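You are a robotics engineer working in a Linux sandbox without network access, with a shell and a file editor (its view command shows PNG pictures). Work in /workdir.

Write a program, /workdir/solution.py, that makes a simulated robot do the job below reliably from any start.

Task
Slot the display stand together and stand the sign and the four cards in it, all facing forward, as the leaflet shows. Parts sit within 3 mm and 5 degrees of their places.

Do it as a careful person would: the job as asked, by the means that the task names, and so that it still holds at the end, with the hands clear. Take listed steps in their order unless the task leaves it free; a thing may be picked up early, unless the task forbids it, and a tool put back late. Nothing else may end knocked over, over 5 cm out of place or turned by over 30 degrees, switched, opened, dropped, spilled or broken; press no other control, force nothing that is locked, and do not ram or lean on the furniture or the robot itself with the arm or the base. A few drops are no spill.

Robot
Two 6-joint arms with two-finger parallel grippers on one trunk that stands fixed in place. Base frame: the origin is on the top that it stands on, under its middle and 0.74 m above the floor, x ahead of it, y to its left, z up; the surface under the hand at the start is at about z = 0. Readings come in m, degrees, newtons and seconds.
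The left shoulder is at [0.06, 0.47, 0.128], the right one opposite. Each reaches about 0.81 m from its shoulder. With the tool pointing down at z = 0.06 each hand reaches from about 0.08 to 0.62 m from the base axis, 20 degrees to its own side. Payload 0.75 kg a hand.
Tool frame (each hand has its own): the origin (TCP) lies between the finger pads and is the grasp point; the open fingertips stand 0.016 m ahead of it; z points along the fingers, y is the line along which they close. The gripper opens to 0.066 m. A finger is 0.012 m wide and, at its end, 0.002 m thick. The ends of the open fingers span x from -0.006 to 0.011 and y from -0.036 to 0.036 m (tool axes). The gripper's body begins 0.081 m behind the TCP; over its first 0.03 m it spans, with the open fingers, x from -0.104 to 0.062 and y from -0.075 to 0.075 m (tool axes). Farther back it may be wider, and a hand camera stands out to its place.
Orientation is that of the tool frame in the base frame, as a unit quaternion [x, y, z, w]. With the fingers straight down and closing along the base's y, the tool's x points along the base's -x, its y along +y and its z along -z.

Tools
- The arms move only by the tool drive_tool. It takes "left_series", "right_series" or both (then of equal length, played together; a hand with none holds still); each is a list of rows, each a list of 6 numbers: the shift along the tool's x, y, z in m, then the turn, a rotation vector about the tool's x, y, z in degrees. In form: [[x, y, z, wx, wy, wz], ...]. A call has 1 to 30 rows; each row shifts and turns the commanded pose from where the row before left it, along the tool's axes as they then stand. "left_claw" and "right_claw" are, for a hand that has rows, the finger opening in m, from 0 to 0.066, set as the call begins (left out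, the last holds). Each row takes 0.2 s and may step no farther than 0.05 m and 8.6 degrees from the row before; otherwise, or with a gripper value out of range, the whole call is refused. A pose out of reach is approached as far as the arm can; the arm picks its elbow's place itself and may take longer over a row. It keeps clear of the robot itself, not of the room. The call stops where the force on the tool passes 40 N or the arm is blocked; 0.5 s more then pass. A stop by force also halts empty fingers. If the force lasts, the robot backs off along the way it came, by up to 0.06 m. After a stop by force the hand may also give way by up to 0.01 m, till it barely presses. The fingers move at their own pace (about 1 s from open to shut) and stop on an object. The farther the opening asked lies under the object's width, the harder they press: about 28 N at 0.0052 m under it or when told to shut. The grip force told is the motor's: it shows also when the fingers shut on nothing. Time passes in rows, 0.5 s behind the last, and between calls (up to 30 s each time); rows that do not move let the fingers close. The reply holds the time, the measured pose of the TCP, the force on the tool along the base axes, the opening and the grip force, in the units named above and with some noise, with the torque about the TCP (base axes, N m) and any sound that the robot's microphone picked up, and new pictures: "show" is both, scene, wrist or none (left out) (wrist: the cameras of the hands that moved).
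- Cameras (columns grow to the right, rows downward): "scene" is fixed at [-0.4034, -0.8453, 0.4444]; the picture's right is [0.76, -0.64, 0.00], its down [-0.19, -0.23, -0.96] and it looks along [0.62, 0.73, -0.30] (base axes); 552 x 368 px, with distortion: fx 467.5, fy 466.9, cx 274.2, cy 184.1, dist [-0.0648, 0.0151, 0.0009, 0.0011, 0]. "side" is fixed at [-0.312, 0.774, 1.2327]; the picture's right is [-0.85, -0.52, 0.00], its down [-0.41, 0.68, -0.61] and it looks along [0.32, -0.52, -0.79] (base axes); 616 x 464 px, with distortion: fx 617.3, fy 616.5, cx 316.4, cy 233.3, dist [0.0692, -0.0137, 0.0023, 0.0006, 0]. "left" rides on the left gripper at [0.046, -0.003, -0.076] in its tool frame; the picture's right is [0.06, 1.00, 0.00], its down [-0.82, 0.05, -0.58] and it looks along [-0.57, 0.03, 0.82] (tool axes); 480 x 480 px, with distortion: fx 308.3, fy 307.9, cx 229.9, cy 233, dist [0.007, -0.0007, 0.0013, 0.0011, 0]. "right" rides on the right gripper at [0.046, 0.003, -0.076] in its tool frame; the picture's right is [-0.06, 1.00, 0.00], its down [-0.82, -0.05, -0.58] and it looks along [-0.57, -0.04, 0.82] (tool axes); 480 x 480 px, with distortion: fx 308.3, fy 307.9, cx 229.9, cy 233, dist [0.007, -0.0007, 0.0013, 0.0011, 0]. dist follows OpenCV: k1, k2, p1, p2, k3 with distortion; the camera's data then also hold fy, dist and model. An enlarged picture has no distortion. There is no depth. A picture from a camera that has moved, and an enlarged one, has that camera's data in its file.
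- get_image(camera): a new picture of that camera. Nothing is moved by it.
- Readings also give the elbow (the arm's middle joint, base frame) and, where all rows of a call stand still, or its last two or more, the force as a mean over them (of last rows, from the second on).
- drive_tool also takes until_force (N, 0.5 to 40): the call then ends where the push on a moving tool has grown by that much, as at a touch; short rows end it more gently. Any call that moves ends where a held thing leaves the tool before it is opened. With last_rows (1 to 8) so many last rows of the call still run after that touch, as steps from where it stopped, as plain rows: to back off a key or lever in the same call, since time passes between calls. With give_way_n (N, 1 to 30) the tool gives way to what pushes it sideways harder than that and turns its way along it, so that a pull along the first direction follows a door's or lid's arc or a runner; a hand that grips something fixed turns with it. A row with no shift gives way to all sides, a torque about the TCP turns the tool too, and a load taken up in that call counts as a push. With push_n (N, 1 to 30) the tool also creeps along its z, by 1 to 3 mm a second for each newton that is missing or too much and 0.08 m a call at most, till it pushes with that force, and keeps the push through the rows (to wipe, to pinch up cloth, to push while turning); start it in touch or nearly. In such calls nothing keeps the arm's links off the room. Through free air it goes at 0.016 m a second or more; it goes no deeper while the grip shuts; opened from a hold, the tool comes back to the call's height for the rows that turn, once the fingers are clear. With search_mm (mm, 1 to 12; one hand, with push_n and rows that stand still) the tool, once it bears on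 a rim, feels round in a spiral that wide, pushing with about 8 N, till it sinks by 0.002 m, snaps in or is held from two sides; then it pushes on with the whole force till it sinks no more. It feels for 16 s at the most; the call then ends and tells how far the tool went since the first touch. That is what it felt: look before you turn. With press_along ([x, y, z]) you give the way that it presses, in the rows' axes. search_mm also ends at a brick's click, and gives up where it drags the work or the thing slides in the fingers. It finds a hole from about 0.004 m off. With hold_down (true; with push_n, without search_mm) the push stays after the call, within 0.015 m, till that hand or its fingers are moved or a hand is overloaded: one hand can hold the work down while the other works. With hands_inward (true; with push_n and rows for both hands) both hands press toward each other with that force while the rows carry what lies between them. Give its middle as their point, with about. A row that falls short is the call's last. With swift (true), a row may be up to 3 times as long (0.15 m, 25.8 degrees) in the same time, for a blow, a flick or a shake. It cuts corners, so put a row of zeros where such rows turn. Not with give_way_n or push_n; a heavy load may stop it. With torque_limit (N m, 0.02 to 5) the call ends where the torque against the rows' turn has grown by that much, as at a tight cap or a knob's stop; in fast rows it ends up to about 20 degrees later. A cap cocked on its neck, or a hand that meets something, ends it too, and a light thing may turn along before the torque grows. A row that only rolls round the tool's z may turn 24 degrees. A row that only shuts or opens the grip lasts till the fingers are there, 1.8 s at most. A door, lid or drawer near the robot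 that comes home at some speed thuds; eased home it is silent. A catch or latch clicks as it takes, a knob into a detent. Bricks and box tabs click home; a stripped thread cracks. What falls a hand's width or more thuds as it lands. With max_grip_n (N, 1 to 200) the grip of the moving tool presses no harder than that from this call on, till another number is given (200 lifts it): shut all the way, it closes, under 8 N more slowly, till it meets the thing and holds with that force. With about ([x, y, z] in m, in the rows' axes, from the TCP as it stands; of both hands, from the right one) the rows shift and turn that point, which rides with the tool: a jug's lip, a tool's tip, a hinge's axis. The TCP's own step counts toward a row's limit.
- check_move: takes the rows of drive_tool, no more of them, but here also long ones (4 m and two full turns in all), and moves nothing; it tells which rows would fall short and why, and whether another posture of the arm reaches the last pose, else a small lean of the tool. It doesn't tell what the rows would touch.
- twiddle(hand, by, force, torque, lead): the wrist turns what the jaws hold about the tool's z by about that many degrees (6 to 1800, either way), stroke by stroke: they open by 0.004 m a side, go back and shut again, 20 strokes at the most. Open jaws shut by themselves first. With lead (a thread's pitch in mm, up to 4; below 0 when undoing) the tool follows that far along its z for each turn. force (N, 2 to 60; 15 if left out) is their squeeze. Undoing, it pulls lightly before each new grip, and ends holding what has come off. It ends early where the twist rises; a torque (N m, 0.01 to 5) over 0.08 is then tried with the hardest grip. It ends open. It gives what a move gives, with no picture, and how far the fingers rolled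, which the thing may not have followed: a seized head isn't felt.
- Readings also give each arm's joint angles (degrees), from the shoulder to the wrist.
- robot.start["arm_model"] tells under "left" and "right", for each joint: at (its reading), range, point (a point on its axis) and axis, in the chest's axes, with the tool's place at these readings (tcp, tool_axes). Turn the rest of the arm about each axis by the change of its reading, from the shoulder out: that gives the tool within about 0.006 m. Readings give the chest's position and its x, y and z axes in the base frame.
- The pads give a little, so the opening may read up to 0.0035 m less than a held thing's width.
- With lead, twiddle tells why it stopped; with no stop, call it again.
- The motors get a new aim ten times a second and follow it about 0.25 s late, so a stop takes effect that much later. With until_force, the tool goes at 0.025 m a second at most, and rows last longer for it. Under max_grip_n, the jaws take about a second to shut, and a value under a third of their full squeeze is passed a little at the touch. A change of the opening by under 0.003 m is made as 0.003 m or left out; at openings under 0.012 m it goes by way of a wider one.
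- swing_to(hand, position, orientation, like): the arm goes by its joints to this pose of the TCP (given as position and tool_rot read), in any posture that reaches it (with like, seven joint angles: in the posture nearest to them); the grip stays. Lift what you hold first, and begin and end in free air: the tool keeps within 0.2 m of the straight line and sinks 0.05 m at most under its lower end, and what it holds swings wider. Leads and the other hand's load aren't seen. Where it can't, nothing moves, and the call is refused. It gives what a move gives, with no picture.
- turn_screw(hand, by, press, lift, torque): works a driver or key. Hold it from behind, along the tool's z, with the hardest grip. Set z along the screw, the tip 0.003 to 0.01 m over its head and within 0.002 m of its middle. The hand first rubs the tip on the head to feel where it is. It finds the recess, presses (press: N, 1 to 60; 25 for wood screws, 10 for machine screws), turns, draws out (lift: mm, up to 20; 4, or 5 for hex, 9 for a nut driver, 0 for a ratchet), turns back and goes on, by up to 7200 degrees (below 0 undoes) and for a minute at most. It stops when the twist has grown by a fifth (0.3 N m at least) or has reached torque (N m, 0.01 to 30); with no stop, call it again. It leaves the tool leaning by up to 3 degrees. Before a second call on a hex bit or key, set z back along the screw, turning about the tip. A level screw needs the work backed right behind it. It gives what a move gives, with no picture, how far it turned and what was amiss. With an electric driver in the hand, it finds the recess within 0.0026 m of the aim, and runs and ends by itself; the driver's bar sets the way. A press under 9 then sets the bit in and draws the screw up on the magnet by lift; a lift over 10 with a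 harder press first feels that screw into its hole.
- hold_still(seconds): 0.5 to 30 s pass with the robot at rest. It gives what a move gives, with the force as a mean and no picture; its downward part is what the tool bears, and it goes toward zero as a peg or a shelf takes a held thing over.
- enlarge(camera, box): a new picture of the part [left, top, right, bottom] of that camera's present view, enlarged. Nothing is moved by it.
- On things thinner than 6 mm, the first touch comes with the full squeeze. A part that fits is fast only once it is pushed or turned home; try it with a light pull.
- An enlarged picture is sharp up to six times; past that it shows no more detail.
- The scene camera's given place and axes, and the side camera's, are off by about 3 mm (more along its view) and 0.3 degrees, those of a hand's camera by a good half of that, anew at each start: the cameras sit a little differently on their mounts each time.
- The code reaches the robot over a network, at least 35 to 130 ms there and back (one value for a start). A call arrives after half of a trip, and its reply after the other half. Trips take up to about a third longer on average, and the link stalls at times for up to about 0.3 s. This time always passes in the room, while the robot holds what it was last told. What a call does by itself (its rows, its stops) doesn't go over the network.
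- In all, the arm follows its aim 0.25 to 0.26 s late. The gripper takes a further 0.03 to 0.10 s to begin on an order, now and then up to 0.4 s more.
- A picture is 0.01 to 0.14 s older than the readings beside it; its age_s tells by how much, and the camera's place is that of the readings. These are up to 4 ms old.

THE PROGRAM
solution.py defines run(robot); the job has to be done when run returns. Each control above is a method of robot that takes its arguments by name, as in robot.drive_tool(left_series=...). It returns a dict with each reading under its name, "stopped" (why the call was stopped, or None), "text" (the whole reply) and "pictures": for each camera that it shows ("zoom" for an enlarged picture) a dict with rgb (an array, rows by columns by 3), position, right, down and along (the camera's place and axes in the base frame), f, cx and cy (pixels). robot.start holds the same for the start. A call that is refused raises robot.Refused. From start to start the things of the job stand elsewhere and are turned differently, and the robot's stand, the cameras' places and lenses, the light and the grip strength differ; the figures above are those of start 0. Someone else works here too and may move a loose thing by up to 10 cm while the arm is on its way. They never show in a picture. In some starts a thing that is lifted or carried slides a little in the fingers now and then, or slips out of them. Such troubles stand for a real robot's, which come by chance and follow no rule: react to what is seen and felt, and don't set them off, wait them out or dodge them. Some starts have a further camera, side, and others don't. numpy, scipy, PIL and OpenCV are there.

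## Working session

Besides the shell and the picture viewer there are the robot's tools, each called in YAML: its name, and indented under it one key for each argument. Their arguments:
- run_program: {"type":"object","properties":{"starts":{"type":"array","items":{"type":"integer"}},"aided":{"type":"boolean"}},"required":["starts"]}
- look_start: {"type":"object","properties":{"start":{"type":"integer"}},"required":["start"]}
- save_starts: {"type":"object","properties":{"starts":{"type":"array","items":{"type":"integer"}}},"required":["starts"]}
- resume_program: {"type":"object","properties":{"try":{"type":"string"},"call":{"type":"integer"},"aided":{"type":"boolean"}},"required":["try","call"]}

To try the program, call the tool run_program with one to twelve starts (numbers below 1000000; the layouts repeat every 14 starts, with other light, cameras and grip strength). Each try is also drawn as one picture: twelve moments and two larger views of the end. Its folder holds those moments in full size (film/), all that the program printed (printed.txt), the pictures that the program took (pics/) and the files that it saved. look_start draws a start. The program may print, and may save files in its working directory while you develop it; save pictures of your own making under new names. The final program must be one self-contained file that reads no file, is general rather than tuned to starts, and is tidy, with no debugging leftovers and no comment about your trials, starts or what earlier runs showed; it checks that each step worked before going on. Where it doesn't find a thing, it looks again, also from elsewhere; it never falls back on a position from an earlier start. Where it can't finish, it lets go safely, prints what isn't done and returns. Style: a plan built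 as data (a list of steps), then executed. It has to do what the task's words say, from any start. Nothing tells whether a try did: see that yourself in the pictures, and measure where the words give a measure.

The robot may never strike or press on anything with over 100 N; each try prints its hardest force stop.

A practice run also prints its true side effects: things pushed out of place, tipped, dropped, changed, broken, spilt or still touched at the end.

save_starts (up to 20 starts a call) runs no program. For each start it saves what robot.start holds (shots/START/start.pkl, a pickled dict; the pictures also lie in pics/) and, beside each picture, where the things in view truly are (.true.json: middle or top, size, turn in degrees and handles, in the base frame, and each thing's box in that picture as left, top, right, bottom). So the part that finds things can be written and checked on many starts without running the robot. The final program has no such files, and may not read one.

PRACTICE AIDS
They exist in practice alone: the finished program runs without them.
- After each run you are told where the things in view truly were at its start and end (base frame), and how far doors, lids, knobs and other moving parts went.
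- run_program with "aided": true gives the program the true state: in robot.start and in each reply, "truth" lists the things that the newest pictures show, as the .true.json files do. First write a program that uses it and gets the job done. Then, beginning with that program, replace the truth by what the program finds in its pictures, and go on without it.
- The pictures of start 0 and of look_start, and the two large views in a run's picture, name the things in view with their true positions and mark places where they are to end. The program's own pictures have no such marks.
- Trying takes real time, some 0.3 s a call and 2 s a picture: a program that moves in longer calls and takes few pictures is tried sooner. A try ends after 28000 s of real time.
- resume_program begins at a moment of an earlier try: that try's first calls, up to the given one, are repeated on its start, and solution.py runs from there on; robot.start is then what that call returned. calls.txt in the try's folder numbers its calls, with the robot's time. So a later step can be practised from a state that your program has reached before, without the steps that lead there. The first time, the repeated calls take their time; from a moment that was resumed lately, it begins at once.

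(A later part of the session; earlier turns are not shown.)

```bash
cd /workdir && cat src/a_geom.py src/b_parts.py src/c_vision.py
```

```text
"""Slots the display stand together and stands the sign and the four cards in it.

PLAN lists the steps: which part goes onto which seat. The left hand builds the stand and the right hand fills it.
The arms' readings are too coarse for these fits, so the parts' edges are fitted to the pictures of the hands'
cameras, which tells where the parts are and also how far the readings are off. While one hand inserts a part, the
other one watches. Each step is checked and, if need be, tried again; last, leaning plates are tipped upright.
"""

import copy
from contextlib import suppress
from dataclasses import dataclass
from functools import lru_cache
from itertools import permutations, product

import cv2
import numpy as np
from scipy.spatial.transform import Rotation

MM = 0.001
DEG = np.pi / 180


# ---------------------------------------------------------------- poses

def rigid(shift=(0, 0, 0), turn=(0, 0, 0)):
    """Pose from a shift (m) and a rotation vector (rad)."""
    pose = np.eye(4)
    pose[:3, :3] = cv2.Rodrigues(np.array(turn, float))[0]
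    pose[:3, 3] = shift
    return pose


def inverse(pose):
    back = np.eye(4)
    back[:3, :3] = pose[:3, :3].T
    back[:3, 3] = -pose[:3, :3].T @ pose[:3, 3]
    return back


def twist(pose):
    """Shift and rotation vector of a pose, as six numbers."""
    return np.r_[pose[:3, 3], Rotation.from_matrix(pose[:3, :3]).as_rotvec()]


def moved(pose, step):
    """The pose after a step (shift and turn) along its own axes."""
    return pose @ rigid(step[:3], step[3:])


def apply(pose, points):
    """Points given in a pose's axes, in the axes that the pose is given in."""
    return np.asarray(points, float) @ pose[:3, :3].T + pose[:3, 3]


def transfer(pose):
    """The matrix that turns a step along the pose's axes into one along the axes that it is given in."""
    turn = pose[:3, :3]
    return np.block([[turn, np.cross(pose[:3, 3], turn.T).T], [np.zeros((3, 3)), turn]])


def between(start, goal, share):
    """The pose that lies this share of the way from one to another."""
    return moved(start, twist(inverse(start) @ goal) * share)


def distance(start, goal):
    """The length of the way between two poses; a turn of 1 degree counts as 4 mm."""
    step = twist(inverse(start) @ goal)
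    return max(np.linalg.norm(step[:3]), np.linalg.norm(step[3:]) * 0.004 / DEG)


def crossings(boxes, starts, rays):
    """After how many of its lengths each ray enters and leaves each box."""
    cuts = (boxes[:, :, None, :] - starts) / np.where(np.abs(rays) < 1e-9, 1e-9, rays)
    return cuts.min(axis=1).max(axis=2), cuts.max(axis=1).min(axis=2)


def raised(pose, height):
    return rigid((0, 0, height)) @ pose


def flat(x, y, z=0.0, yaw=0.0):
    """A pose that is turned about z alone."""
    return rigid((x, y, z), (0, 0, yaw))


def spread(x, y, z, rx, ry, rz):
    """Standard deviations of a pose, given in mm and degrees."""
    return np.array([x * MM, y * MM, z * MM, rx * DEG, ry * DEG, rz * DEG])


class Frame:
    """A pose that rides on another one, and perhaps has a shape."""

    gain = np.eye(6)

    def __init__(self, parent, local, shape=None, name=""):
        self.parent, self.local, self.shape, self.name = parent, local, shape, name

    @property
    def pose(self):
        return self.local if self.parent is None else self.parent.pose @ self.local

    def rides_on(self, other):
        return self is other or (self.parent is not None and self.parent.rides_on(other))

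    def attach(self, parent):
        pose = self.pose
        self.parent = parent
        self.local = pose if parent is None else inverse(parent.pose) @ pose

    def state(self):
        return self.local

    def shift(self, origin, step):
        """Takes the state that lies a step (six numbers) from an earlier one."""
        self.local = moved(origin, step)


class Belief:
    """How well the frames are known: one covariance over the steps of all of them."""

    def __init__(self):
        self.frames, self.cover = [], np.zeros((0, 0))

    def span(self, frames):
        return np.concatenate([6 * self.frames.index(frame) + np.arange(6) for frame in frames])

    def reset(self, frame, sigma, pivot=None):
        """Forgets what was known of the frame; it now has this spread."""
        if frame not in self.frames:
            self.frames.append(frame)
            self.cover = np.pad(self.cover, (0, 6))
        span = self.span([frame])
        self.cover[span] = self.cover[:, span] = 0
        self.blur(frame, sigma, pivot)
        return frame

    def blur(self, frame, sigma, pivot=None):
        """Adds a spread along the axes of the pivot, or else along the frame's own."""
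        link = np.eye(6) if pivot is None else transfer(inverse(frame.pose) @ pivot.pose)
        span = self.span([frame])
        self.cover[np.ix_(span, span)] += link * sigma ** 2 @ link.T

    def blurred(self, frame, sigma, pivot=None):
        other = copy.copy(self)
        other.cover = self.cover.copy()
        other.blur(frame, sigma, pivot)
        return other

    def root(self, frames):
        """The square root of these frames' covariance."""
        span = self.span(frames)
        return np.linalg.cholesky(self.cover[np.ix_(span, span)])

    def adopt(self, fit):
        """Takes over what a fit found, for its own frames and for those linked with them."""
        self.cover = fit.belief.cover
        gain = np.linalg.solve(fit.root, self.cover[self.span(fit.frames)]).T
        for frame, step in zip(self.frames, (gain @ fit.state).reshape(-1, 6)):
            frame.shift(frame.state(), step)
        self.cover -= gain @ (np.eye(len(fit.state)) - fit.cover) @ gain.T
        self.cover = (self.cover + self.cover.T) / 2


# ---------------------------------------------------------------- shapes

class Shape:
    """Points along a body's edges, and boxes inside it that hide what lies behind. Built in mm."""

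    def __init__(self):
        self.rows, self.boxes = [], []

    def edge(self, a, b, face, other, hollow=False, grazing=0.005):
        """An edge between two faces. It shows if one of them (in a hollow, each) faces the eye by over `grazing`."""
        a, b = np.array(a, float), np.array(b, float)
        length = np.linalg.norm(b - a)
        count = int(np.ceil(length / 1.0)) | 1
        number = self.rows[-1][-1] + 1 if self.rows else 0
        for t in (np.arange(count) + 0.5) / count:
            self.rows.append([*(a + t * (b - a)) * MM, *(b - a) / length, *face, *other,
                              min(t, 1 - t) * length * MM, length / count * MM, hollow, grazing, number])

    def prism(self, outline, half, axis):
        """An anticlockwise outline (across, up), drawn out along the x (0) or y (1) axis."""
        def lift(point, depth):
            return (depth, point[0], point[1]) if axis == 0 else (point[0], depth, point[1])
        outline = np.array(outline, float)
        runs = np.roll(outline, -1, axis=0) - outline
        normals = runs[:, ::-1] * [1, -1] / np.linalg.norm(runs, axis=1)[:, None]
        for i, corner in enumerate(outline):
            for side in (-1, 1):
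                self.edge(lift(corner, side * half), lift(corner + runs[i], side * half),
                          lift(normals[i], 0), lift((0, 0), side))
            self.edge(lift(corner, -half), lift(corner, half), lift(normals[i], 0),
                      lift(normals[i - 1], 0), normals[i - 1] @ runs[i] > 0)

    def slot(self, y, half_x, half_y, top):
        """A bevelled slot in a top face; the half sizes are those of its mouth."""
        bevel, depth, up = 1.2, 1.8, (0, 0, 1)
        corners = np.array([(-1, -1), (1, -1), (1, 1), (-1, 1), (-1, -1)], float)
        for a, b in zip(corners, corners[1:]):
            slope = np.r_[-(a + b) / 2 * depth, bevel] / np.hypot(depth, bevel)
            for inset, z, face, grazing in ((0, top, up, 0.15), (bevel, top - depth, slope, 0.02)):
                size = np.array([half_x, half_y]) - inset
                self.edge((*(a * size + (0, y)), z), (*(b * size + (0, y)), z), face, up, True, grazing)

    def box(self, low, high):
        self.boxes.append((np.array(low) * MM, np.array(high) * MM))

    def done(self):
        """Turns what was drawn into arrays; the hull's points stand for the body when a hand has to pass it."""
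        rows = np.array(self.rows, float).reshape(-1, 17)
        self.points, self.runs, self.face, self.other = (rows[:, i:i + 3] for i in (0, 3, 6, 9))
        self.room, self.pitch, self.hollow, self.grazing = rows[:, 12:16].T
        self.number = rows[:, 16].astype(int)
        self.boxes = np.array(self.boxes, float).reshape(-1, 2, 3)
        self.hull = self.points[::4]
        for low, high in self.boxes:
            lines = [np.linspace(a, b, int((b - a) / 0.005) + 2) for a, b in zip(low[:2], high)]
            self.hull = np.r_[self.hull, np.stack(np.meshgrid(*lines, high[2]), -1).reshape(-1, 3)]
        return self


def notched(left, right, top, cuts):
    """An anticlockwise outline whose lower edge steps to other heights: each cut is (from, to, height)."""
    steps = [corner for a, b, z in cuts for corner in ((a, 0), (a, z), (b, z), (b, 0))]
    return [(left, 0), *steps, (right, 0), (right, top), (left, top)]


def plinth_shape():
    """A board with a slot for each cheek. Its origin lies under its middle."""
    shape = Shape()
    shape.prism(notched(-100, 100, 20, []), 70, 0)
    for y in (-60, 60):
        shape.slot(y, 46.65, 4.45, 20)
    shape.box((-69.5, -99.5, 0), (69.5, 99.5, 17.5))
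    return shape.done()


def cheek_shape():
    """A plate with a tab below and three seats between horns. Its origin lies where the tab begins."""
    end, tab, tab_depth, chamfer = 66, 45, 11.5, 1.5
    pitch, half_seat, first_seat, rise, horn_height = 44, 13, 12, 30, 8

    def horn(back, front, z):
        return [(back, z - chamfer), (back - chamfer, z), (front + chamfer, z), (front, z - chamfer)]

    shape = Shape()
    half = [(tab - chamfer, -tab_depth), (tab, chamfer - tab_depth), (tab, 0), (end, 0)]
    outline = [(-x, z) for x, z in half[::-1]] + half
    outline += horn(end, pitch + half_seat, first_seat + 2 * rise + horn_height)
    for level in (2, 1, 0):
        x, z = (level - 1) * pitch, first_seat + level * rise
        front = max(x - pitch + half_seat, -end)
        outline += [(x + half_seat, z), (x - half_seat, z), *horn(x - half_seat, front, z + horn_height)]
        shape.box((x - half_seat, -2.8, 0.2), (end - 0.3, 2.8, z - 0.3))
        shape.box((front + 0.3, -2.8, 0.2), (x - half_seat - 0.3, 2.8, z + horn_height - chamfer))
    shape.prism(outline, 3, 1)
    shape.box((0.3 - tab, -2.8, chamfer - tab_depth), (tab - 0.3, 2.8, 1))
    return shape.done()


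def ledge_shape():
    """A bar with a notch for each cheek below and a slot for each card above. Its origin lies under its middle."""
    shape = Shape()
    shape.prism(notched(-90, 90, 21.9, [(y - 3.4, y + 3.4, 4.8) for y in (-60, 60)]), 12.55, 0)
    for y in (-41, 41):
        shape.slot(y, 2.45, 38.85, 21.9)
    shape.box((-12, -89.5, 4.5), (12, 89.5, 19.5))
    return shape.done()


def sign_shape():
    """A plate with two tabs below. Its origin lies between their lower edges."""
    half, height, tab = 84.85, 121.5, 12.5
    shape = Shape()
    outline = notched(-half, half, height - tab, [(-78, -4, -tab), (4, 78, -tab)])
    shape.prism(np.add(outline, (0, tab)), 0.85, 0)
    shape.box((-0.7, 0.3 - half, tab), (0.7, half - 0.3, height - 0.3))
    shape.box((-0.7, -77.7, 0.3), (0.7, 77.7, tab))
    return shape.done()


def card_shape():
    """A plain plate. Its origin is the middle of its lower edge."""
    half, height = 36.85, 104.8
    shape = Shape()
    shape.prism(notched(-half, half, height, []), 0.95, 0)
    shape.box((-0.7, 0.3 - half, 0.3), (0.7, half - 0.3, height - 0.3))
    return shape.done()


def block_shape(*boxes):
    """A thing that only hides others and stands in the way."""
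    shape = Shape()
    for low, high in boxes:
        shape.box(low, high)
    return shape.done()


def finger_shape():
    """A tapering finger, with a margin; its pad lies in the plane y = 0."""
    return block_shape(*(((-7 - 0.28 * back, -1, 18 - back), (8 + 0.28 * back, 4 + 0.33 * back, 28 - back))
                         for back in range(10, 101, 10)))


def jaws_shape():
    """The outline of the wide open fingers, as their hand's camera sees it."""
    shape = Shape()
    lines = [((-1, 33, 16), (-8.65, 33, -29)), ((-1, 33, 16), (8, 33, 16)), ((9.15, 34.6, 15), (19.7, 48.45, -30))]
    for line, side in product(lines, (-1, 1)):
        shape.edge(*np.multiply(line, (1, side, 1)), (0, 0, -1), (0, 0, -1))
    return shape.done()


# ---------------------------------------------------------------- fitting shapes to pictures

EDGE_CONTRAST = 0.025
CHANCE_MATCH = 0.4


class Shot:
    """One picture without distortion, and the frame of the camera that took it."""

    def __init__(self, picture, camera):
        self.camera, self.f = camera, picture["f"]
        self.centre = np.array([picture["cx"], picture["cy"]])
        self.size = np.array(picture["rgb"].shape[1::-1])
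        self.smooth = cv2.GaussianBlur(picture["rgb"].astype(np.float32), (0, 0), 0.8)

    def pixels(self, points):
        """Where points, given in the camera's frame, lie in the picture."""
        return points[..., :2] / np.maximum(points[..., 2:], 1e-3) * self.f + self.centre

    def project(self, points):
        return self.pixels(apply(inverse(self.camera.pose), points))

    def inside(self, pixels, border=0):
        return np.all((pixels >= border) & (pixels <= self.size - 1 - border), axis=-1)

    def colours(self, pixels):
        grid = np.float32(pixels).reshape(len(pixels), -1, 2)
        found = cv2.remap(self.smooth, grid, None, cv2.INTER_LINEAR, borderMode=cv2.BORDER_REPLICATE)
        return found.reshape(*pixels.shape[:-1], 3)

    def without(self, bodies):
        """The same shot with these bodies blurred away."""
        mask = np.zeros(self.smooth.shape[:2], np.float32)
        for body in bodies:
            points = apply(inverse(self.camera.pose) @ body.pose, body.shape.points)
            if np.any(points[:, 2] > 0.02):
                cv2.fillConvexPoly(mask, cv2.convexHull(np.int32(self.pixels(points[points[:, 2] > 0.02]))), 1)
        mask = cv2.GaussianBlur(cv2.dilate(mask, np.ones((11, 11), np.uint8)), (0, 0), 2)[:, :, None]
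        other = copy.copy(self)
        other.smooth = self.smooth * (1 - mask) + cv2.GaussianBlur(self.smooth, (0, 0), 15) * mask
        return other


def hidden(eye, points, bodies):
    """Which of the points one of the bodies hides from the eye."""
    covered = np.zeros(len(points), bool)
    for body in bodies:
        back = inverse(body.pose)
        start = apply(back, eye)
        enter, leave = crossings(body.shape.boxes, start, apply(back, points) - start)
        covered |= np.any((enter < leave) & (enter < 1) & (leave > 0), axis=0)
    return covered


def visible_edges(shot, body, scene, spacing, anywhere=False):
    """Evenly spaced points on those edges of the body that the picture should show."""
    shape = body.shape
    to_camera = inverse(shot.camera.pose) @ body.pose
    points = apply(to_camera, shape.points)
    runs = shape.runs @ to_camera[:3, :3].T
    pixels = shot.pixels(points)
    depth = np.maximum(points[:, 2:], 1e-3)
    flow = (runs[:, :2] - points[:, :2] * runs[:, 2:] / depth) * shot.f / depth
    scale = np.linalg.norm(flow, axis=1) + 1e-9
    sight = inverse(to_camera)[:3, 3] - shape.points
    sight /= np.linalg.norm(sight, axis=1)[:, None]
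    facing = np.stack([np.sum(sight * shape.face, 1), np.sum(sight * shape.other, 1)])
    shown = np.where(shape.hollow, facing.min(axis=0), facing.max(axis=0)) > shape.grazing
    shown &= (points[:, 2] > 0.02) & shot.inside(pixels, -60 if anywhere else 4) & (shape.room * scale > 2.0)
    index = np.flatnonzero(shown)
    if len(index):
        bins = np.cumsum(shape.pitch[index] * scale[index]) // spacing * 1000 + shape.number[index]
        first = np.flatnonzero(np.r_[True, np.diff(bins) != 0])
        index = index[(first + np.r_[first[1:], len(index)] - 1) // 2]
        index = index[~hidden(shot.camera.pose[:3, 3], apply(body.pose, shape.points[index]), scene)]
    along = flow[index] / scale[index, None]
    return dict(index=index, points=points[index], pixels=pixels[index], along=along,
                normal=along[:, ::-1] * [1, -1],
                half=np.minimum(shape.room[index] * scale[index] - 1, spacing / 2))


def edge_candidates(shot, edges, reach, keep=4):
    """Offsets (pixels) and strengths (0 to 1) of the clearest edges across each model point."""
    radius = int(np.ceil(reach.max())) + 3
    across = np.arange(-radius, radius + 1.0)
    line = edges["pixels"][:, None] + across[None, :, None] * edges["normal"][:, None]
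    side = np.linspace(-1, 1, 7)[None, :, None] * (edges["half"][:, None] * edges["along"])[:, None]
    profile = shot.colours(line[:, :, None] + side[:, None]).mean(axis=2)
    slope = (profile[:, 3:-1] - profile[:, 1:-3]) * 0.3 + (profile[:, 4:] - profile[:, :-4]) * 0.1
    contrast = np.linalg.norm(slope, axis=2) / (profile[:, 2:-2].mean(axis=2) + 60)
    before, here, after = contrast[:, :-2], contrast[:, 1:-1], contrast[:, 2:]
    offsets = across[3:-3] + 0.5 * (before - after) / np.minimum(before - 2 * here + after, -1e-9)
    peak = (here > before) & (here >= after) & (np.abs(offsets) <= reach[:, None]) & shot.inside(line[:, 3:-3], 2)
    here = np.where(peak, here, 0)
    nearby = cv2.dilate(np.float32(here), np.ones((1, 9), np.uint8))
    strength = here ** 2 / (here ** 2 + EDGE_CONTRAST ** 2) * np.minimum(1, 3 * here / (nearby + 1e-9))
    best = np.argsort(-strength, axis=1)[:, :keep]
    strength = np.take_along_axis(strength, best, 1)
    return np.where(strength > 0, np.take_along_axis(offsets, best, 1), 1e4), strength


class Fit:
    """Moves cameras and bodies, as far as the belief allows, till the bodies' edges lie on those in the pictures.

    The unknowns are scaled so that the belief about them is a standard normal one.
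    """

    def __init__(self, belief, shots, bodies, scene):
        self.belief, self.shots, self.bodies, self.scene = belief, shots, bodies, scene
        movers = [*bodies, *(shot.camera for shot in shots)]
        self.frames = [frame for frame in belief.frames if any(mover.rides_on(frame) for mover in movers)]
        self.root = belief.root(self.frames)
        self.origin = [frame.state() for frame in self.frames]
        self.state, self.cover = np.zeros(len(self.root)), np.eye(len(self.root))
        self.support, self.seen, self.score = dict.fromkeys(bodies, 0.0), dict.fromkeys(bodies, 0), -np.inf

    def place(self, state):
        for frame, origin, step in zip(self.frames, self.origin, (self.root @ state).reshape(-1, 6)):
            frame.shift(origin, step)

    def slopes(self, camera, body, points, pull):
        """How far points of the body (in the camera's axes) move along `pull` for a unit step of each unknown."""
        columns = np.zeros((len(points), len(self.frames), 6))
        for i, frame in enumerate(self.frames):
            sign = body.rides_on(frame) - camera.rides_on(frame)
            if sign:
                back = inverse(frame.pose) @ camera.pose
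                local_pull = sign * pull @ back[:3, :3].T
                columns[:, i] = np.c_[local_pull, np.cross(apply(back, points), local_pull)] @ frame.gain
        return columns.reshape(len(points), -1) @ self.root

    def leverage(self, camera, frame):
        """The step of a frame, as the camera sees it, for a unit step of each unknown."""
        view = inverse(camera.pose) @ frame.pose
        axes = np.eye(3)
        points = apply(view, np.r_[0 * axes, axes[[1, 2, 0]]])
        rows = self.slopes(camera, frame, points, np.r_[axes, axes[[2, 0, 1]]] @ view[:3, :3].T)
        return np.r_[rows[:3], rows[3:] - rows[[2, 0, 1]]]

    def start_from(self, camera, frame, view):
        """Begins at the likeliest state in which the camera sees the frame about so."""
        for _ in range(3):
            self.place(self.state)
            lever = self.leverage(camera, frame)
            gain = lever.T @ np.linalg.inv(lever @ lever.T + np.diag(spread(0.3, 0.3, 0.3, 0.1, 0.1, 0.1) ** 2))
            self.state = gain @ (twist(inverse(frame.pose) @ camera.pose @ view) + lever @ self.state)
        gain = lever.T @ np.linalg.inv(lever @ lever.T + np.diag(spread(2.5, 2.5, 4, 1.5, 1.5, 1.5) ** 2))
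        self.cover = self.cover - gain @ lever
        return self

    def measure(self, cover, spacing):
        """For each model point in view: its slopes, the edges across it, its noise, its weight and its body."""
        found = []
        for shot in self.shots:
            for number, body in enumerate(self.bodies):
                edges = visible_edges(shot, body, self.scene, spacing)
                if len(edges["index"]) == 0:
                    continue
                points, normal = edges["points"], edges["normal"]
                pull = np.c_[normal, -np.sum(normal * points[:, :2], 1) / points[:, 2]] * shot.f / points[:, 2:]
                slopes = self.slopes(shot.camera, body, points, pull)
                noise = np.hypot(0.6, 0.12 * MM * shot.f / points[:, 2])
                doubt = np.sqrt(np.sum(slopes @ cover * slopes, 1))
                offsets, strength = edge_candidates(shot, edges, np.clip(2.5 * doubt + 3 * noise, 4, 60))
                line = body.shape.number[edges["index"]]
                share = np.bincount(line)[line] ** -0.4
                found.append((slopes, offsets, strength, noise, share, np.full(len(line), number)))
        return [np.concatenate(column) for column in zip(*found)]

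    def descend(self, cover, starts, spacing):
        """Looks for edges as far off as `cover` allows, and takes the best of several descents."""
        self.place(self.state)
        found = self.measure(cover, spacing)
        if not found:
            return
        slopes, offsets, strength, noise, share, owner = found
        unit = np.eye(len(self.state))
        steps = np.random.default_rng(0).standard_normal((starts, len(unit))) @ np.linalg.cholesky(cover).T
        steps[0] = 0
        doubt = np.sqrt(np.sum(slopes @ cover * slopes, 1))
        for slack in (0.5, 0.4, 0.3, 0.22, 0.16, 0.11, 0.07, 0.04, 0.02, 0, 0, 0):
            width = np.hypot(noise, slack * doubt)
            miss = offsets - (steps @ slopes.T)[:, :, None]
            liking = strength * np.exp(-0.25 * (miss / width[:, None]) ** 2)
            total = liking.sum(axis=2) + 1e-12
            miss = np.sum(liking * miss, axis=2) / total
            weight = total / (total + 0.3) * share / width ** 2
            normal = np.array([(slopes.T * row) @ slopes + unit for row in weight])
            gradient = (weight * miss) @ slopes - (self.state + steps)
            steps = steps + np.linalg.solve(normal, gradient[:, :, None])[:, :, 0]
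        match = liking.max(axis=2)
        scores = 2 * (match - CHANCE_MATCH) @ share - 0.5 * np.sum((self.state + steps) ** 2, axis=1)
        best = int(np.argmax(scores))
        self.state, self.cover, self.score = self.state + steps[best], np.linalg.inv(normal[best]), scores[best]
        for number, body in enumerate(self.bodies):
            mine = owner == number
            self.seen[body] = int(mine.sum())
            self.support[body] = float(match[best, mine].mean()) if mine.any() else 0.0

    def run(self, starts):
        """Fits in three ever finer rounds. The frames are left as they were."""
        first = self.cover
        self.descend(first, starts, 16)
        self.descend(9 * self.cover + 0.05 * first, max(1, starts // 3), 14)
        self.descend(4 * self.cover + 0.001 * first, 1, 12)
        self.place(self.state)
        self.poses = {body: body.pose for body in self.bodies}
        self.place(0 * self.state)
        return self


@lru_cache(maxsize=2)
def edge_maps(shot, tolerance):
    """For eight directions, how near each pixel is to an edge that runs that way."""
    image = cv2.GaussianBlur(shot.smooth, (0, 0), 0.8)
    dx, dy = (cv2.Sobel(image, -1, *order, scale=1 / 8) for order in ((1, 0), (0, 1)))
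    xx, yy, xy = np.sum(dx * dx, 2), np.sum(dy * dy, 2), np.sum(dx * dy, 2)
    contrast = (xx + yy) / (image.mean(axis=2) + 60) ** 2
    strength = contrast / (contrast + (1.3 * EDGE_CONTRAST) ** 2)
    angle = 0.5 * np.arctan2(2 * xy, xx - yy)
    disc = cv2.getStructuringElement(cv2.MORPH_ELLIPSE, (int(tolerance) | 1,) * 2)
    maps = []
    for k in range(8):
        layer = cv2.blur(np.float32(strength * np.cos(angle - k * np.pi / 8) ** 16), (3, 3))
        maps.append(cv2.GaussianBlur(cv2.dilate(layer, disc), (0, 0), tolerance / 3))
    maps = np.array(maps)
    return maps - 0.7 * maps.mean(axis=0)


def guesses(shot, bodies, frame, root, scene, keep):
    """The likeliest poses of the frame before the camera, from a random search that `root` spreads."""
    points, bins, weights = [], [], []
    for body in bodies:
        edges = visible_edges(shot, body, scene, 14, anywhere=True)
        line = body.shape.number[edges["index"]]
        points.append(apply(inverse(frame.pose) @ body.pose, body.shape.points[edges["index"]]))
        bins.append(np.arctan2(edges["normal"][:, 1], edges["normal"][:, 0]))
        weights.append(np.bincount(line)[line] ** -0.3 if len(line) else np.zeros(0))
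    points, bins, weights = np.concatenate(points), np.concatenate(bins), np.concatenate(weights)
    if len(points) < 10:
        return []
    random = np.random.default_rng(1)
    chosen = random.permutation(len(points))[:160]
    points, bins, weights = points[chosen], bins[chosen], weights[chosen]
    to_camera = inverse(shot.camera.pose) @ frame.pose

    def view(states):
        steps = states @ root.T
        turns = np.float32(to_camera[:3, :3] @ Rotation.from_rotvec(steps[:, 3:]).as_matrix())
        shifts = np.float32(apply(to_camera, steps[:, :3]))
        return shot.pixels(np.float32(points) @ turns.transpose(0, 2, 1) + shifts[:, None])

    def rate(states, maps):
        scores = []
        for part in np.array_split(states, len(states) // 4000 + 1):
            pixels = view(part)
            roll = part @ root[3:].T @ to_camera[2, :3]
            layer = np.rint((bins + roll[:, None]) * 8 / np.pi).astype(int) % 8
            u, v = np.moveaxis(np.clip(pixels + 0.5, 0, shot.size - 1).astype(int), 2, 0)
            found = np.where(shot.inside(pixels), maps[layer, v, u], 0.1)
            scores.append(found @ weights / weights.sum() - 0.002 * np.sum(part ** 2, 1))
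        return np.concatenate(scores)

    def distinct(states, scores, number, gap):
        order = np.argsort(-scores)[:40 * number]
        pixels, kept = view(states[order]), []
        for i in range(len(order)):
            if not kept or np.linalg.norm(pixels[kept] - pixels[i], axis=2).mean(axis=1).min() > gap:
                kept.append(i)
                if len(kept) == number:
                    break
        return states[order[kept]]

    coarse, fine = edge_maps(shot, 13), edge_maps(shot, 5)
    states = random.standard_normal((20000, 6)) * 1.2
    states[0] = 0
    states = distinct(states, rate(states, coarse), 40, 8)
    motion = (view(0.01 * np.eye(6)) - view(np.zeros((1, 6)))).reshape(6, -1) / 0.01
    effect, directions = np.linalg.eigh(motion @ motion.T / len(points))
    for maps, step in ((coarse, 6), (coarse, 4), (fine, 3), (fine, 2), (fine, 1.5)):
        stride = directions * np.minimum(step / np.sqrt(np.abs(effect) + 1e-9), 0.5)
        trials = states[:, None] + random.standard_normal((len(states), 50, 6)) @ stride.T
        trials[:, 0] = states
        scores = rate(trials.reshape(-1, 6), maps).reshape(len(states), -1)
        states, scores = trials[np.arange(len(states)), scores.argmax(axis=1)], scores.max(axis=1)
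    return [moved(to_camera, root @ state) for state in distinct(states, scores, keep, 5)]


def search(belief, shots, bodies, scene, frame, guide, keep=8):
    """Fits that begin at several guesses at where the frame lies in one shot, the guide."""
    camera = guide.camera
    fit = Fit(belief, shots, bodies, scene)
    lever = fit.leverage(camera, frame)
    root = np.linalg.cholesky(lever @ lever.T + 1e-12 * np.eye(6))
    views = guesses(guide, [body for body in bodies if body.rides_on(frame)], frame, root, scene, keep)
    return [Fit(belief, shots, bodies, scene).start_from(camera, frame, view).run(8) for view in views]
```

```bash
cd /workdir && cat src/d_arm.py src/e_plan.py src/f_world.py
```

```text
# ---------------------------------------------------------------- the arms

JOINTS = [0, 1, 3, 4, 5, 6]         # those of the seven readings that belong to a real joint
SHOULDER, WRIST = [1], [3, 4, 5]    # among these six
OTHER = {"left": "right", "right": "left"}
FULL_OPENING = 0.066
PICTURE = 480                       # a hand camera's width and height in pixels


class Trouble(Exception):
    """A step did not work out."""


class Slipped(Trouble):
    """What a hand held has left it."""


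def pointing_down(x, y, z, yaw=0.0, pitch=0.0):
    """A hand pose; at a yaw of 0 degrees its camera looks ahead, and a pitch below 0 raises its view."""
    return flat(x, y, z, yaw * DEG) @ rigid(turn=(0, np.pi + pitch * DEG, 0))


def camera_pose(picture):
    pose = rigid(picture["position"])
    axes = np.array([picture["right"], picture["down"], picture["along"]]).T
    pose[:3, :3] = Rotation.from_matrix(axes).as_matrix()
    return pose


class Joints(Frame):
    """The pose that an arm's joints give. Its state is how far they truly lie from their readings."""

    def __init__(self, model, chest):
        super().__init__(None, np.eye(4))
        self.points = np.array(model["point"])[JOINTS] + chest
        self.axes = np.array(model["axis"], float)[JOINTS]
        self.axes /= np.linalg.norm(self.axes, axis=1)[:, None]
        self.zero = np.array(model["at"])[JOINTS] * DEG
        self.tool = rigid(np.add(model["tcp"], chest))
        self.tool[:3, :3] = Rotation.from_matrix(np.transpose(model["tool_axes"])).as_matrix()
        self.angles, self.errors = self.zero, np.zeros(6)

    def forward(self, angles):
        """The tool's pose, and its step along its own axes for a turn of each joint."""
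        pose, points, axes = np.eye(4), [], []
        for point, axis, turn in zip(self.points, self.axes, angles - self.zero):
            points.append(apply(pose, point))
            axes.append(pose[:3, :3] @ axis)
            pose = pose @ rigid(point, axis * turn) @ rigid(-point)
        pose = pose @ self.tool
        return pose, np.c_[np.cross(axes, pose[:3, 3] - points) @ pose[:3, :3], axes @ pose[:3, :3]].T

    def solve(self, pose, angles):
        """The angles near these that give the pose."""
        for _ in range(4):
            here, gain = self.forward(angles)
            angles = angles + np.linalg.solve(gain, twist(inverse(here) @ pose))
        return angles

    def state(self):
        return self.errors

    def shift(self, origin, step=0):
        self.errors = origin + step
        self.local, self.gain = self.forward(self.angles + self.errors)


class Arm:
    """One arm: where its hand and camera truly are, and moves that make up for the joints' friction."""

    def __init__(self, robot, side, belief):
        self.robot, self.side, self.belief = robot, side, belief
        start = robot.start
        self.joints = Joints(start["arm_model"][side], np.array(start["chest position"]))
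        self.hand = Frame(self.joints, np.eye(4), block_shape(((-104, -75, -200), (62, 75, -81))))
        self.mount = inverse(self.reading(start)) @ camera_pose(start["pictures"][side])
        self.camera = Frame(self.hand, self.mount)
        self.lens = start["pictures"][side]
        self.fingers = [Frame(self.hand, np.eye(4), finger_shape()) for _ in range(2)]
        self.jaws = Frame(self.hand, np.eye(4), jaws_shape())
        belief.reset(self.jaws, spread(0.4, 0.1, 0.4, 0.3, 0.5, 0.2))
        belief.reset(self.joints, np.array([0.8, 0.8, 0.8, 2.5, 2.5, 2.5]) * DEG)
        belief.reset(self.camera, spread(2, 2, 2, 0.2, 0.2, 0.2))
        self.last_view = None
        self.read(start)
        self.bias = np.zeros((2, 6))
        self.aim = self.joints.angles + self.lag(self.joints.angles, np.zeros(6)) / 2

    def reading(self, reply):
        pose = rigid(reply[self.side + "_position"])
        pose[:3, :3] = Rotation.from_quat(reply[self.side + "_tool_rot"]).as_matrix()
        return pose

    def stands_at(self, reading, angles):
        self.joints.angles = self.joints.solve(reading, angles)
        self.joints.shift(self.joints.errors)

    def read(self, reply):
        self.stands_at(self.reading(reply), np.array(reply[self.side + "_joint angles"])[JOINTS] * DEG)
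        self.opening = reply[self.side + "_grip_width"]
        for finger, turn in zip(self.fingers, (0, np.pi)):
            finger.local = flat(0, 0, 0, turn) @ flat(0, self.opening / 2)

    def shoot(self, points=None):
        """A picture, enlarged so that it just shows these points, or else the whole view."""
        box = [0, 0, PICTURE, PICTURE]
        if points is not None:
            seen = apply(inverse(self.camera.pose), points)
            pixels = seen[:, :2] / np.maximum(seen[:, 2:], 0.01) * self.lens["f"] + (self.lens["cx"], self.lens["cy"])
            low, high = np.clip(pixels.min(axis=0), 0, PICTURE), np.clip(pixels.max(axis=0), 0, PICTURE)
            size = int(np.clip(max(high - low) + 24, PICTURE // 5, PICTURE))
            left, top = (int(corner) for corner in np.clip((low + high - size) / 2, 0, PICTURE - size))
            box = [left, top, left + size, top + size]
        picture = self.robot.enlarge(camera=self.side, box=box)["pictures"]["zoom"]
        self.stands_at(camera_pose(picture) @ inverse(self.mount), self.joints.angles)
        self.expect_drift()
        return Shot(picture, self.camera)

    def gauge(self, shot):
        """Learns from a shot of the wide open fingers how the camera sits on the hand."""
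        fit = Fit(self.belief, [shot], [self.jaws], []).run(40)
        if fit.support[self.jaws] > 0.6:
            self.belief.adopt(fit)

    def expect_drift(self):
        """What the joints' errors leave unexplained changes as the arm moves."""
        if self.last_view is None or np.abs(self.joints.angles - self.last_view).max() > 8 * DEG:
            self.hand.local = np.eye(4)
            self.belief.reset(self.hand, spread(0.9, 0.9, 0.9, 0.22, 0.22, 0.22))
            self.belief.blur(self.joints, np.full(6, 0.04 * DEG))
        else:
            self.belief.blur(self.hand, spread(0.35, 0.35, 0.35, 0.1, 0.1, 0.1))
        self.last_view = self.joints.angles

    def lag(self, angles, way):
        """How far each joint's aim must lie from it to keep it turning this way (1 or -1)."""
        reach = np.linalg.norm(self.joints.forward(angles)[0][:2, 3] - self.joints.points[0, :2])
        middle = np.array([0, 0.45 - 4 * reach, -0.3, 0, -0.15, 0])
        band = np.array([0.1, 0.15 + 2.5 * reach, 0.25, 0.14, 0.2, 0.15])
        return (middle + way * band) * DEG + np.where(way > 0, self.bias[1], self.bias[0])

    def drive(self, **orders):
        """One call of the arm. Whatever keeps it from running through is raised as Trouble."""
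        try:
            reply = self.robot.drive_tool(**orders)
        except self.robot.Refused as refusal:
            raise Trouble(f"a move of the {self.side} arm was refused: {refusal}") from None
        self.read(reply)
        if reply["stopped"]:
            self.aim = self.joints.angles
            raise (Slipped if "left the tool" in reply["stopped"] else Trouble)(reply["stopped"])
        if "out of reach" in reply["text"]:
            self.aim = self.joints.angles + self.lag(self.joints.angles, np.zeros(6))
            raise Trouble(f"the {self.side} arm fell short of its way")

    def follow(self, path, opening=None, rest=1, learn=True):
        """Leads the joints through these angles, one set to a row. Joints that need not turn are left alone."""
        aims, last, way = [self.aim], self.joints.angles, np.zeros(6)
        for angles in path:
            turning = np.abs(angles - last) > 0.02 * DEG
            way, last = np.where(turning, np.sign(angles - last), way), np.where(turning, angles, last)
            aim = np.where(turning, angles + self.lag(angles, way), aims[-1])
            step = twist(inverse(self.joints.forward(aims[-1])[0]) @ self.joints.forward(aim)[0])
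            pieces = int(max(np.linalg.norm(step[:3]) / 0.045, np.linalg.norm(step[3:]) / (8 * DEG))) + 1
            aims.extend(np.linspace(aims[-1], aim, pieces + 1)[1:])
        poses = [self.joints.forward(aim)[0] for aim in aims]
        rows = [(twist(inverse(a) @ b) / [1, 1, 1, DEG, DEG, DEG]).tolist() for a, b in zip(poses, poses[1:])]
        rows += [[0.0] * 6] * rest
        claw = {} if opening is None else {self.side + "_claw": opening}
        for first in range(0, len(rows), 30):
            self.drive(**{self.side + "_series": rows[first:first + 30]}, **claw)
        self.aim = aims[-1]
        if learn:
            short = np.clip(last - self.joints.angles, -DEG, DEG)
            self.bias += 0.7 * short * np.array([way < 0, way > 0])

    def reachable(self, pose):
        """The pose, drawn toward the shoulder as far as the arm's length demands."""
        _, shoulder, elbow, _, wrist, _ = self.joints.points
        length = 0.995 * (np.linalg.norm(elbow - shoulder) + np.linalg.norm(wrist - elbow))
        span = apply(pose @ inverse(self.joints.tool), wrist) - shoulder
        excess = max(0, np.linalg.norm(span) - length)
        if excess > 0.04:
            raise Trouble(f"the {self.side} arm does not reach so far")
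        return rigid(-excess * span / np.linalg.norm(span)) @ pose

    def path(self, poses, pace):
        """Joint angles that lead the true hand through these poses, eased in and out."""
        poses = [self.hand.pose, *poses]
        marks = np.cumsum([0, *(distance(a, b) + 1e-9 for a, b in zip(poses, poses[1:]))])
        count = int(1.3 * marks[-1] / pace) + 1
        path, angles = [], self.joints.angles + self.joints.errors
        for t in np.arange(1, count + 1) / count:
            place = np.interp((t - 0.08 * np.sin(2 * np.pi * t)) * marks[-1], marks, range(len(poses)))
            leg = min(int(place), len(poses) - 2)
            pose = self.reachable(between(poses[leg], poses[leg + 1], place - leg))
            before, angles = angles, self.joints.solve(pose @ inverse(self.hand.local), angles)
            if np.abs(angles - before).max() > 35 * DEG:
                raise Trouble(f"the {self.side} arm cannot follow that way")
            path.append(angles - self.joints.errors)
        return path

    def move(self, goal, within=None, pace=0.035, opening=None, via=()):
        """Takes the hand to a pose and, if asked, corrects till it is so near to it."""
        self.follow(self.path([*via, goal], pace), opening, rest=2)
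        for _ in range(4):
            miss = twist(inverse(self.hand.pose) @ goal) * [1, 1, 1, 0.1, 0.1, 0.1]
            if within is None or np.linalg.norm(miss) < within:
                break
            self.follow(self.path([goal], pace))

    def course(self, frame, goal):
        """Turns of shoulder and wrist that take a frame on the hand to a goal, and the step that the wrist makes."""
        gain = transfer(inverse(frame.pose) @ self.joints.pose) @ self.joints.gain
        rows, columns = [0, 1, 2, 5], SHOULDER + WRIST
        course = np.zeros(6)
        course[columns] = np.linalg.solve(gain[np.ix_(rows, columns)], twist(inverse(frame.pose) @ goal)[rows])
        return course, gain[:, WRIST] @ course[WRIST]

    def line_up(self, frame, goal, play):
        """Turns the wrist till the shoulder alone would take the frame to the goal, within the play along x and y."""
        for _ in range(6):
            course, miss = self.course(frame, goal)
            if np.all(np.abs(miss[:2]) < play) and abs(miss[5]) < 0.25 * DEG:
                break
            course[SHOULDER] = 0
            self.follow([self.joints.angles + course])

    def lower(self, frame, goal):
        """Turns the shoulder alone, which is soft, till the frame would be at the goal's height."""
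        course, _ = self.course(frame, goal)
        course[WRIST] = 0
        self.follow(self.joints.angles + np.outer([0.4, 0.7, 1], np.maximum(course, 0)), learn=False)

    def grip(self, opening):
        self.follow([], opening, rest=3)


# ---------------------------------------------------------------- the plan

@dataclass(eq=False)
class Kind:
    """A kind of part and how it is handled. Lengths are in m."""

    shape: Shape
    side: str               # the hand that takes it
    grasps: list            # that hand's poses on the part, the best one first
    foot: float             # its lowest point, over its origin
    top: float              # its highest point
    wobble: float           # how far (degrees) it may tilt between the finger pads
    gap: float              # finger opening to take it with
    release: float          # finger opening to leave it with
    clear: float            # from this height over its seat on it touches nothing
    entry: float            # at this height over its seat it enters the tight fit
    play: tuple             # how near to the seat it has to be then, along x and y
    lean: float = 0.0       # for a plate that can lean in its slot, the lean (rad) that may stay


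CHEEK = Kind(cheek_shape(), "left", [pointing_down(0.022, 0, 0.062)],
             foot=-0.0115, top=0.080, wobble=0.6, gap=0.032, release=0.032,
             clear=0.0115, entry=0.0115, play=(0.0008, 0.0005))
LEDGE = Kind(ledge_shape(), "left",
             [pointing_down(0, y, z, -90) for z in (0.020, 0.025, 0.029) for y in (0, 0.033, -0.033)],
             foot=0, top=0.022, wobble=0.7, gap=0.042, release=0.038,
             clear=0.013, entry=0.005, play=(0.0005, 0.00025))
SIGN = Kind(sign_shape(), "right", [pointing_down(0, 0, 0.108, 90, -15)],
            foot=0, top=0.122, wobble=0.3, gap=0.026, release=0.018,
            clear=0.012, entry=0.012, play=(0.0004, 0.0007), lean=1.35 * DEG)
CARD = Kind(card_shape(), "right", [pointing_down(0, 0, 0.098, 90, -15)],
            foot=0, top=0.105, wobble=0.3, gap=0.026, release=0.016,
            clear=0.012, entry=0.012, play=(0.0004, 0.0007), lean=0.95 * DEG)


@dataclass(eq=False)
class Step:
    """Puts the named part on its seat, which is given in the host's axes."""

    name: str
    kind: Kind
    host: str
    seat: tuple


PLAN = [
    Step("right cheek", CHEEK, "plinth", (0, -0.060, 0.020)),
    Step("left cheek", CHEEK, "plinth", (0, 0.060, 0.020)),
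    Step("front ledge", LEDGE, "plinth", (-0.044, 0, 0.027)),
    Step("middle ledge", LEDGE, "plinth", (0, 0, 0.057)),
    Step("top ledge", LEDGE, "plinth", (0.044, 0, 0.087)),
    Step("sign", SIGN, "top ledge", (0, 0, 0.010)),
    Step("purple card", CARD, "middle ledge", (0, 0.041, 0.010)),
    Step("yellow card", CARD, "middle ledge", (0, -0.041, 0.010)),
    Step("green card", CARD, "front ledge", (0, 0.041, 0.010)),
    Step("pink card", CARD, "front ledge", (0, -0.041, 0.010)),
]

COLOURS = {"pink": (238, 165, 205), "purple": (120, 85, 185), "yellow": (225, 195, 65), "green": (40, 130, 105)}

# The views that the job begins with: what is looked for, by which hand and from where.
SURVEY = [
    ("plinth", "left", pointing_down(0.09, 0.03, 0.24)),
    ("plinth", "left", pointing_down(0.17, 0.13, 0.24, -90)),
    ("board", "left", pointing_down(0.0, 0.24, 0.2)),
    ("board", "left", pointing_down(0.06, 0.30, 0.2, -90)),
    ("plinth", "right", pointing_down(0.17, -0.1, 0.24, 90)),
    ("plinth", "right", pointing_down(0.09, -0.03, 0.24)),
    ("rack", "right", pointing_down(-0.02, -0.25, 0.25)),
]

# Further views, for a thing that the first one does not show.
LOOKOUTS = {
    "plinth": [("left", pointing_down(0.17, 0.20, 0.26, -90)), ("right", pointing_down(0.17, -0.20, 0.26, 90)),
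               ("left", pointing_down(0.05, 0.15, 0.28, -45)), ("right", pointing_down(0.05, -0.15, 0.28, 45))],
    "board": [("left", pointing_down(0.06, 0.33, 0.26, -90)), ("left", pointing_down(0.0, 0.24, 0.26)),
              ("left", pointing_down(0.2, 0.34, 0.26, -90))],
    "rack": [("right", pointing_down(-0.02, -0.25, 0.27)), ("right", pointing_down(0.04, -0.36, 0.27, 60))],
}


# ---------------------------------------------------------------- the table

# How far a thing may lie from where it is believed to be.
NUDGED = spread(4, 4, 0.1, 0.1, 0.1, 3)     # pushed a little on the table
MOVED = spread(50, 50, 0.1, 0.1, 0.1, 18)   # put elsewhere on it
TUMBLED = spread(45, 45, 10, 6, 4, 14)      # fallen from a hand
TIPPED = spread(4, 1, 2, 1, 10, 1)          # leaning in its slot
SLID = spread(3, 0.02, 7, 0.1, 4, 0.1)      # slid a little between the fingers
SKEWED = spread(15, 0.2, 8, 1, 8, 1)        # slid far between them


def rolled(angle):
    """A ledge's pose after a turn about its length."""
    return flat(0, 0, LEDGE.top / 2) @ rigid(turn=(0, angle, 0)) @ flat(0, 0, -LEDGE.top / 2)


class World:
    """The things on the table, and what the hands' cameras tell of them.

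    The places given at first only tell where the search begins: no part is used before a picture has shown it.
    """

    def __init__(self, robot):
        self.belief = Belief()
        self.arms = {side: Arm(robot, side, self.belief) for side in ("left", "right")}
        self.parts, self.found = [], set()
        self.plinth = self.add_part("plinth", None, flat(0.17, 0), plinth_shape(), spread(25, 20, 0.1, 0.05, 0.05, 9))
        board = Frame(None, flat(0.2, 0.245, 0.02), block_shape(((-72, -48, -12), (72, 48, -0.5))), "board")
        rack = Frame(None, flat(0.15, -0.255, 0.008), block_shape(((-160, -98, 0), (15, 98, 12))), "rack")
        self.groups = {"plinth": self.plinth, "board": board, "rack": rack}
        for holder in (board, rack):
            self.belief.reset(holder, spread(18, 18, 0.5, 0.1, 0.1, 6))
        for y in (-0.035, 0.035):
            self.add_part("cheek", board, flat(0, y), CHEEK.shape, spread(0.7, 0.7, 0.2, 0.7, 0.1, 0.3))
        for x in (-0.100, -0.156, -0.212):
            self.add_part("ledge", board, flat(x, 0, -0.012), LEDGE.shape, spread(2.5, 5, 0.2, 0.1, 0.1, 2))
        self.add_part("sign", rack, flat(0, 0), SIGN.shape, spread(1, 1, 0.5, 0.1, 1.5, 0.3))
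        for x, y in product((-0.0715, -0.1415), (0.053, -0.053)):
            self.add_part("card", rack, flat(x, y), CARD.shape, spread(1.5, 1, 0.5, 0.1, 2, 0.4))
        hands = [frame for arm in self.arms.values() for frame in (arm.hand, *arm.fingers)]
        trunk = Frame(None, np.eye(4), block_shape(((-35, -35, 0), (35, 35, 90))), "trunk")
        self.scene = [*self.parts, board, rack, *hands, trunk]

    def add_part(self, name, parent, local, shape, sigma):
        self.parts.append(self.belief.reset(Frame(parent, local, shape, name), sigma))
        return self.parts[-1]

    def put(self, part, parent, local, sigma, pivot=None):
        """Believes the part to be in another place from now on."""
        part.parent, part.local = parent, local
        self.belief.reset(part, sigma, pivot)

    def obstacles(self, *apart):
        """Points all over the things that no hand holds."""
        hands = [arm.hand for arm in self.arms.values()]
        things = [body for body in self.scene if body not in apart and not any(map(body.rides_on, hands))]
        return np.concatenate([apply(body.pose, body.shape.hull) for body in things])

    # ------------------------------------------------------------ getting about

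    def headroom(self, arm, pose, margin):
        """How far the hand, with what it holds, has to be raised from a pose to pass over the things below."""
        points = self.obstacles()
        points = points[np.linalg.norm(points[:, :2] - pose[:2, 3], axis=1) < 0.2]
        lifts = [0.0]
        for body in (body for body in self.scene if body.rides_on(arm.hand)):
            there = pose @ inverse(arm.hand.pose) @ body.pose
            boxes = body.shape.boxes + np.array([[-margin], [margin]])
            enter, leave = crossings(boxes, apply(inverse(there), points), -there[2, :3])
            floor = there[2, 3] + np.min(boxes * there[2, :3], axis=1).sum(axis=1).min()
            lifts += [leave[enter < leave].max(initial=-1), -floor]
        return max(lifts)

    def travel(self, arm, goal, height=0.0):
        """Takes a hand to a pose: at this height at least, and else as low as the things on the way allow."""
        start = arm.hand.pose
        poses = [between(start, goal, share) for share in np.linspace(0, 1, int(distance(start, goal) / 0.012) + 2)]
        places = np.array([pose[:3, 3] for pose in poses])
        lifts = np.array([self.headroom(arm, raised(pose, -0.008), 0.010) for pose in poses])
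        gaps = np.linalg.norm(places[:, None, :2] - places[:, :2], axis=2)
        levels = np.maximum(np.max(places[:, 2] + lifts - gaps, axis=1), height)
        levels = np.minimum(np.maximum.accumulate(levels), np.maximum.accumulate(levels[::-1])[::-1])
        arm.move(goal, via=[raised(pose, level - pose[2, 3]) for pose, level in zip(poses, levels)])

    def view_from(self, arm, pose, height=0.2):
        """Takes an empty hand to a pose, and only there opens its fingers out of the camera's way."""
        self.travel(arm, pose, height)
        if arm.opening < FULL_OPENING - 0.005:
            arm.grip(FULL_OPENING)

    # ------------------------------------------------------------ looking

    def in_view(self, shots, part):
        """How many of the part's edge points the pictures should show."""
        return sum(len(visible_edges(shot, part, self.scene, 12)["index"]) for shot in shots)

    def twins(self, part):
        """The other parts of the same shape, which it could be mistaken for."""
        return [other for other in self.found if other.shape is part.shape and other is not part]

    def best_fit(self, shots, wanted, doubts):
        """Fits the wanted parts and the steady ones around them; then again for each frame that may have moved."""
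        steady = [part for part in self.found
                  if part.shape not in (SIGN.shape, CARD.shape) or not part.rides_on(self.plinth)]
        bodies = [part for part in self.parts if part in wanted or part in steady and self.in_view(shots, part) > 8]
        best = Fit(self.belief, shots, bodies, self.scene).run(24)
        bar = best.score + 5
        for frame, *doubt in doubts:
            for fit in search(self.belief.blurred(frame, *doubt), shots, bodies, self.scene, frame, shots[0]):
                apart = all(np.linalg.norm((fit.poses[part] - twin.pose)[:3, 3]) > 0.02
                            for part in wanted for twin in self.twins(part) if not twin.rides_on(frame))
                if fit.score > bar and apart:
                    best, bar = fit, fit.score
        return best

    def look(self, shots, wanted, *doubts, spare=0):
        """Brings the belief up to date, if the pictures show the wanted parts, or all but a spare few."""
        if not wanted:
            return False
        fit = self.best_fit(shots, wanted, doubts)
        shown = [part for part in wanted if fit.support[part] >= 0.42 and fit.seen[part] >= 12]
        if len(shown) < len(wanted) - spare:
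            return False
        self.belief.adopt(fit)
        self.found.update(shown)
        return True

    def hunt(self, shots, ledge, near):
        """Tries a ledge near a pose on each face and in all directions; by the stand also on it or propped on it."""
        x, y = near[:2, 3]
        points = self.obstacles(ledge)
        floor = points[np.linalg.norm(points[:, :2] - (x, y), axis=1) < 0.06, 2].max(initial=0)
        levels = [(0.01, 0)] + [(0.03, -20), (0.06, -20), (0.06, 0), (0.09, 0)] * int(floor > 0.035)
        lays = [flat(x, y, z, yaw * DEG) @ rigid(turn=(slope * DEG, 0, 0))
                for (z, slope), yaw in product(levels, range(-75, 90, 30)) if z < 0.02 or abs(yaw) < 50]
        twins = self.twins(ledge)
        guide, fits = shots[0].without(twins), []
        for lay, roll in product([near, *lays], range(0, 360, 90)):
            self.put(ledge, None, lay @ rolled(roll * DEG), TUMBLED, Frame(None, flat(*lay[:3, 3])))
            fits += search(self.belief, shots, [ledge, *twins], self.scene, ledge, guide, keep=3)
        best = max(fits, key=lambda fit: fit.score, default=None)
        self.put(ledge, None, best.poses[ledge] if best else near, spread(3, 3, 3, 1.5, 1.5, 1.5))

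    def find(self, thing, *views):
        """Looks for a part or a group of parts, from these views and then from others, till one shows it."""
        parent, local, near = thing.parent, thing.local, thing.pose
        nearest = min(self.groups.values(), key=lambda group: abs(group.pose[1, 3] - near[1, 3]))
        for side, view in (*views, *LOOKOUTS[nearest.name]):
            arm = self.arms[side]
            if any(part.rides_on(arm.hand) for part in self.parts):
                continue
            try:
                self.view_from(arm, view)
            except Trouble:
                continue
            shots = [arm.shoot()]
            arm.gauge(shots[0])
            if thing.shape is LEDGE.shape:
                around = near[:3, 3] * (1, 1, 0.5) + np.r_[np.eye(3), -np.eye(3)] * (0.12, 0.15, 0.05)
                shots.append(self.arms[OTHER[side]].shoot(around))
                self.hunt(shots, thing, near)
            wanted = [part for part in self.parts
                      if part is thing or part.rides_on(thing) and self.in_view(shots, part) > 20]
            doubts = [(group, MOVED) for group in self.groups.values() if thing.rides_on(group)]
            if thing.shape in (CHEEK.shape, SIGN.shape, CARD.shape):
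                doubts.append((thing, TIPPED))
            if self.look(shots, wanted, (thing, NUDGED)) or self.look(shots, wanted, *doubts, spare=len(wanted) // 3):
                return shots
            thing.parent, thing.local = parent, local
        raise Trouble(f"the {thing.name} was not found")

    def survey(self):
        """Finds all parts from several sides, which also tells how the arms' readings are off."""
        for name, *view in SURVEY:
            shots = self.find(self.groups[name], view)
        self.name_cards(shots[0])

    def name_cards(self, shot):
        """Tells the cards apart by their colours."""
        cards = [part for part in self.parts if part.name == "card"]
        grid = np.array([(-1.5, y, z) for y in range(-30, 31, 6) for z in range(20, 100, 6)]) * MM
        tints = []
        for card in cards:
            points = apply(card.pose, grid)
            pixels = shot.project(points)
            shown = shot.inside(pixels) & ~hidden(shot.camera.pose[:3, 3], points, self.scene)
            tint = np.median(shot.colours(pixels[shown]), axis=0)
            tints.append(tint / tint.sum())
        names = min(permutations(COLOURS), key=lambda names: sum(
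            np.linalg.norm(tint - np.divide(COLOURS[name], sum(COLOURS[name]))) for tint, name in zip(tints, names)))
        for card, name in zip(cards, names):
            card.name = name + " card"
```

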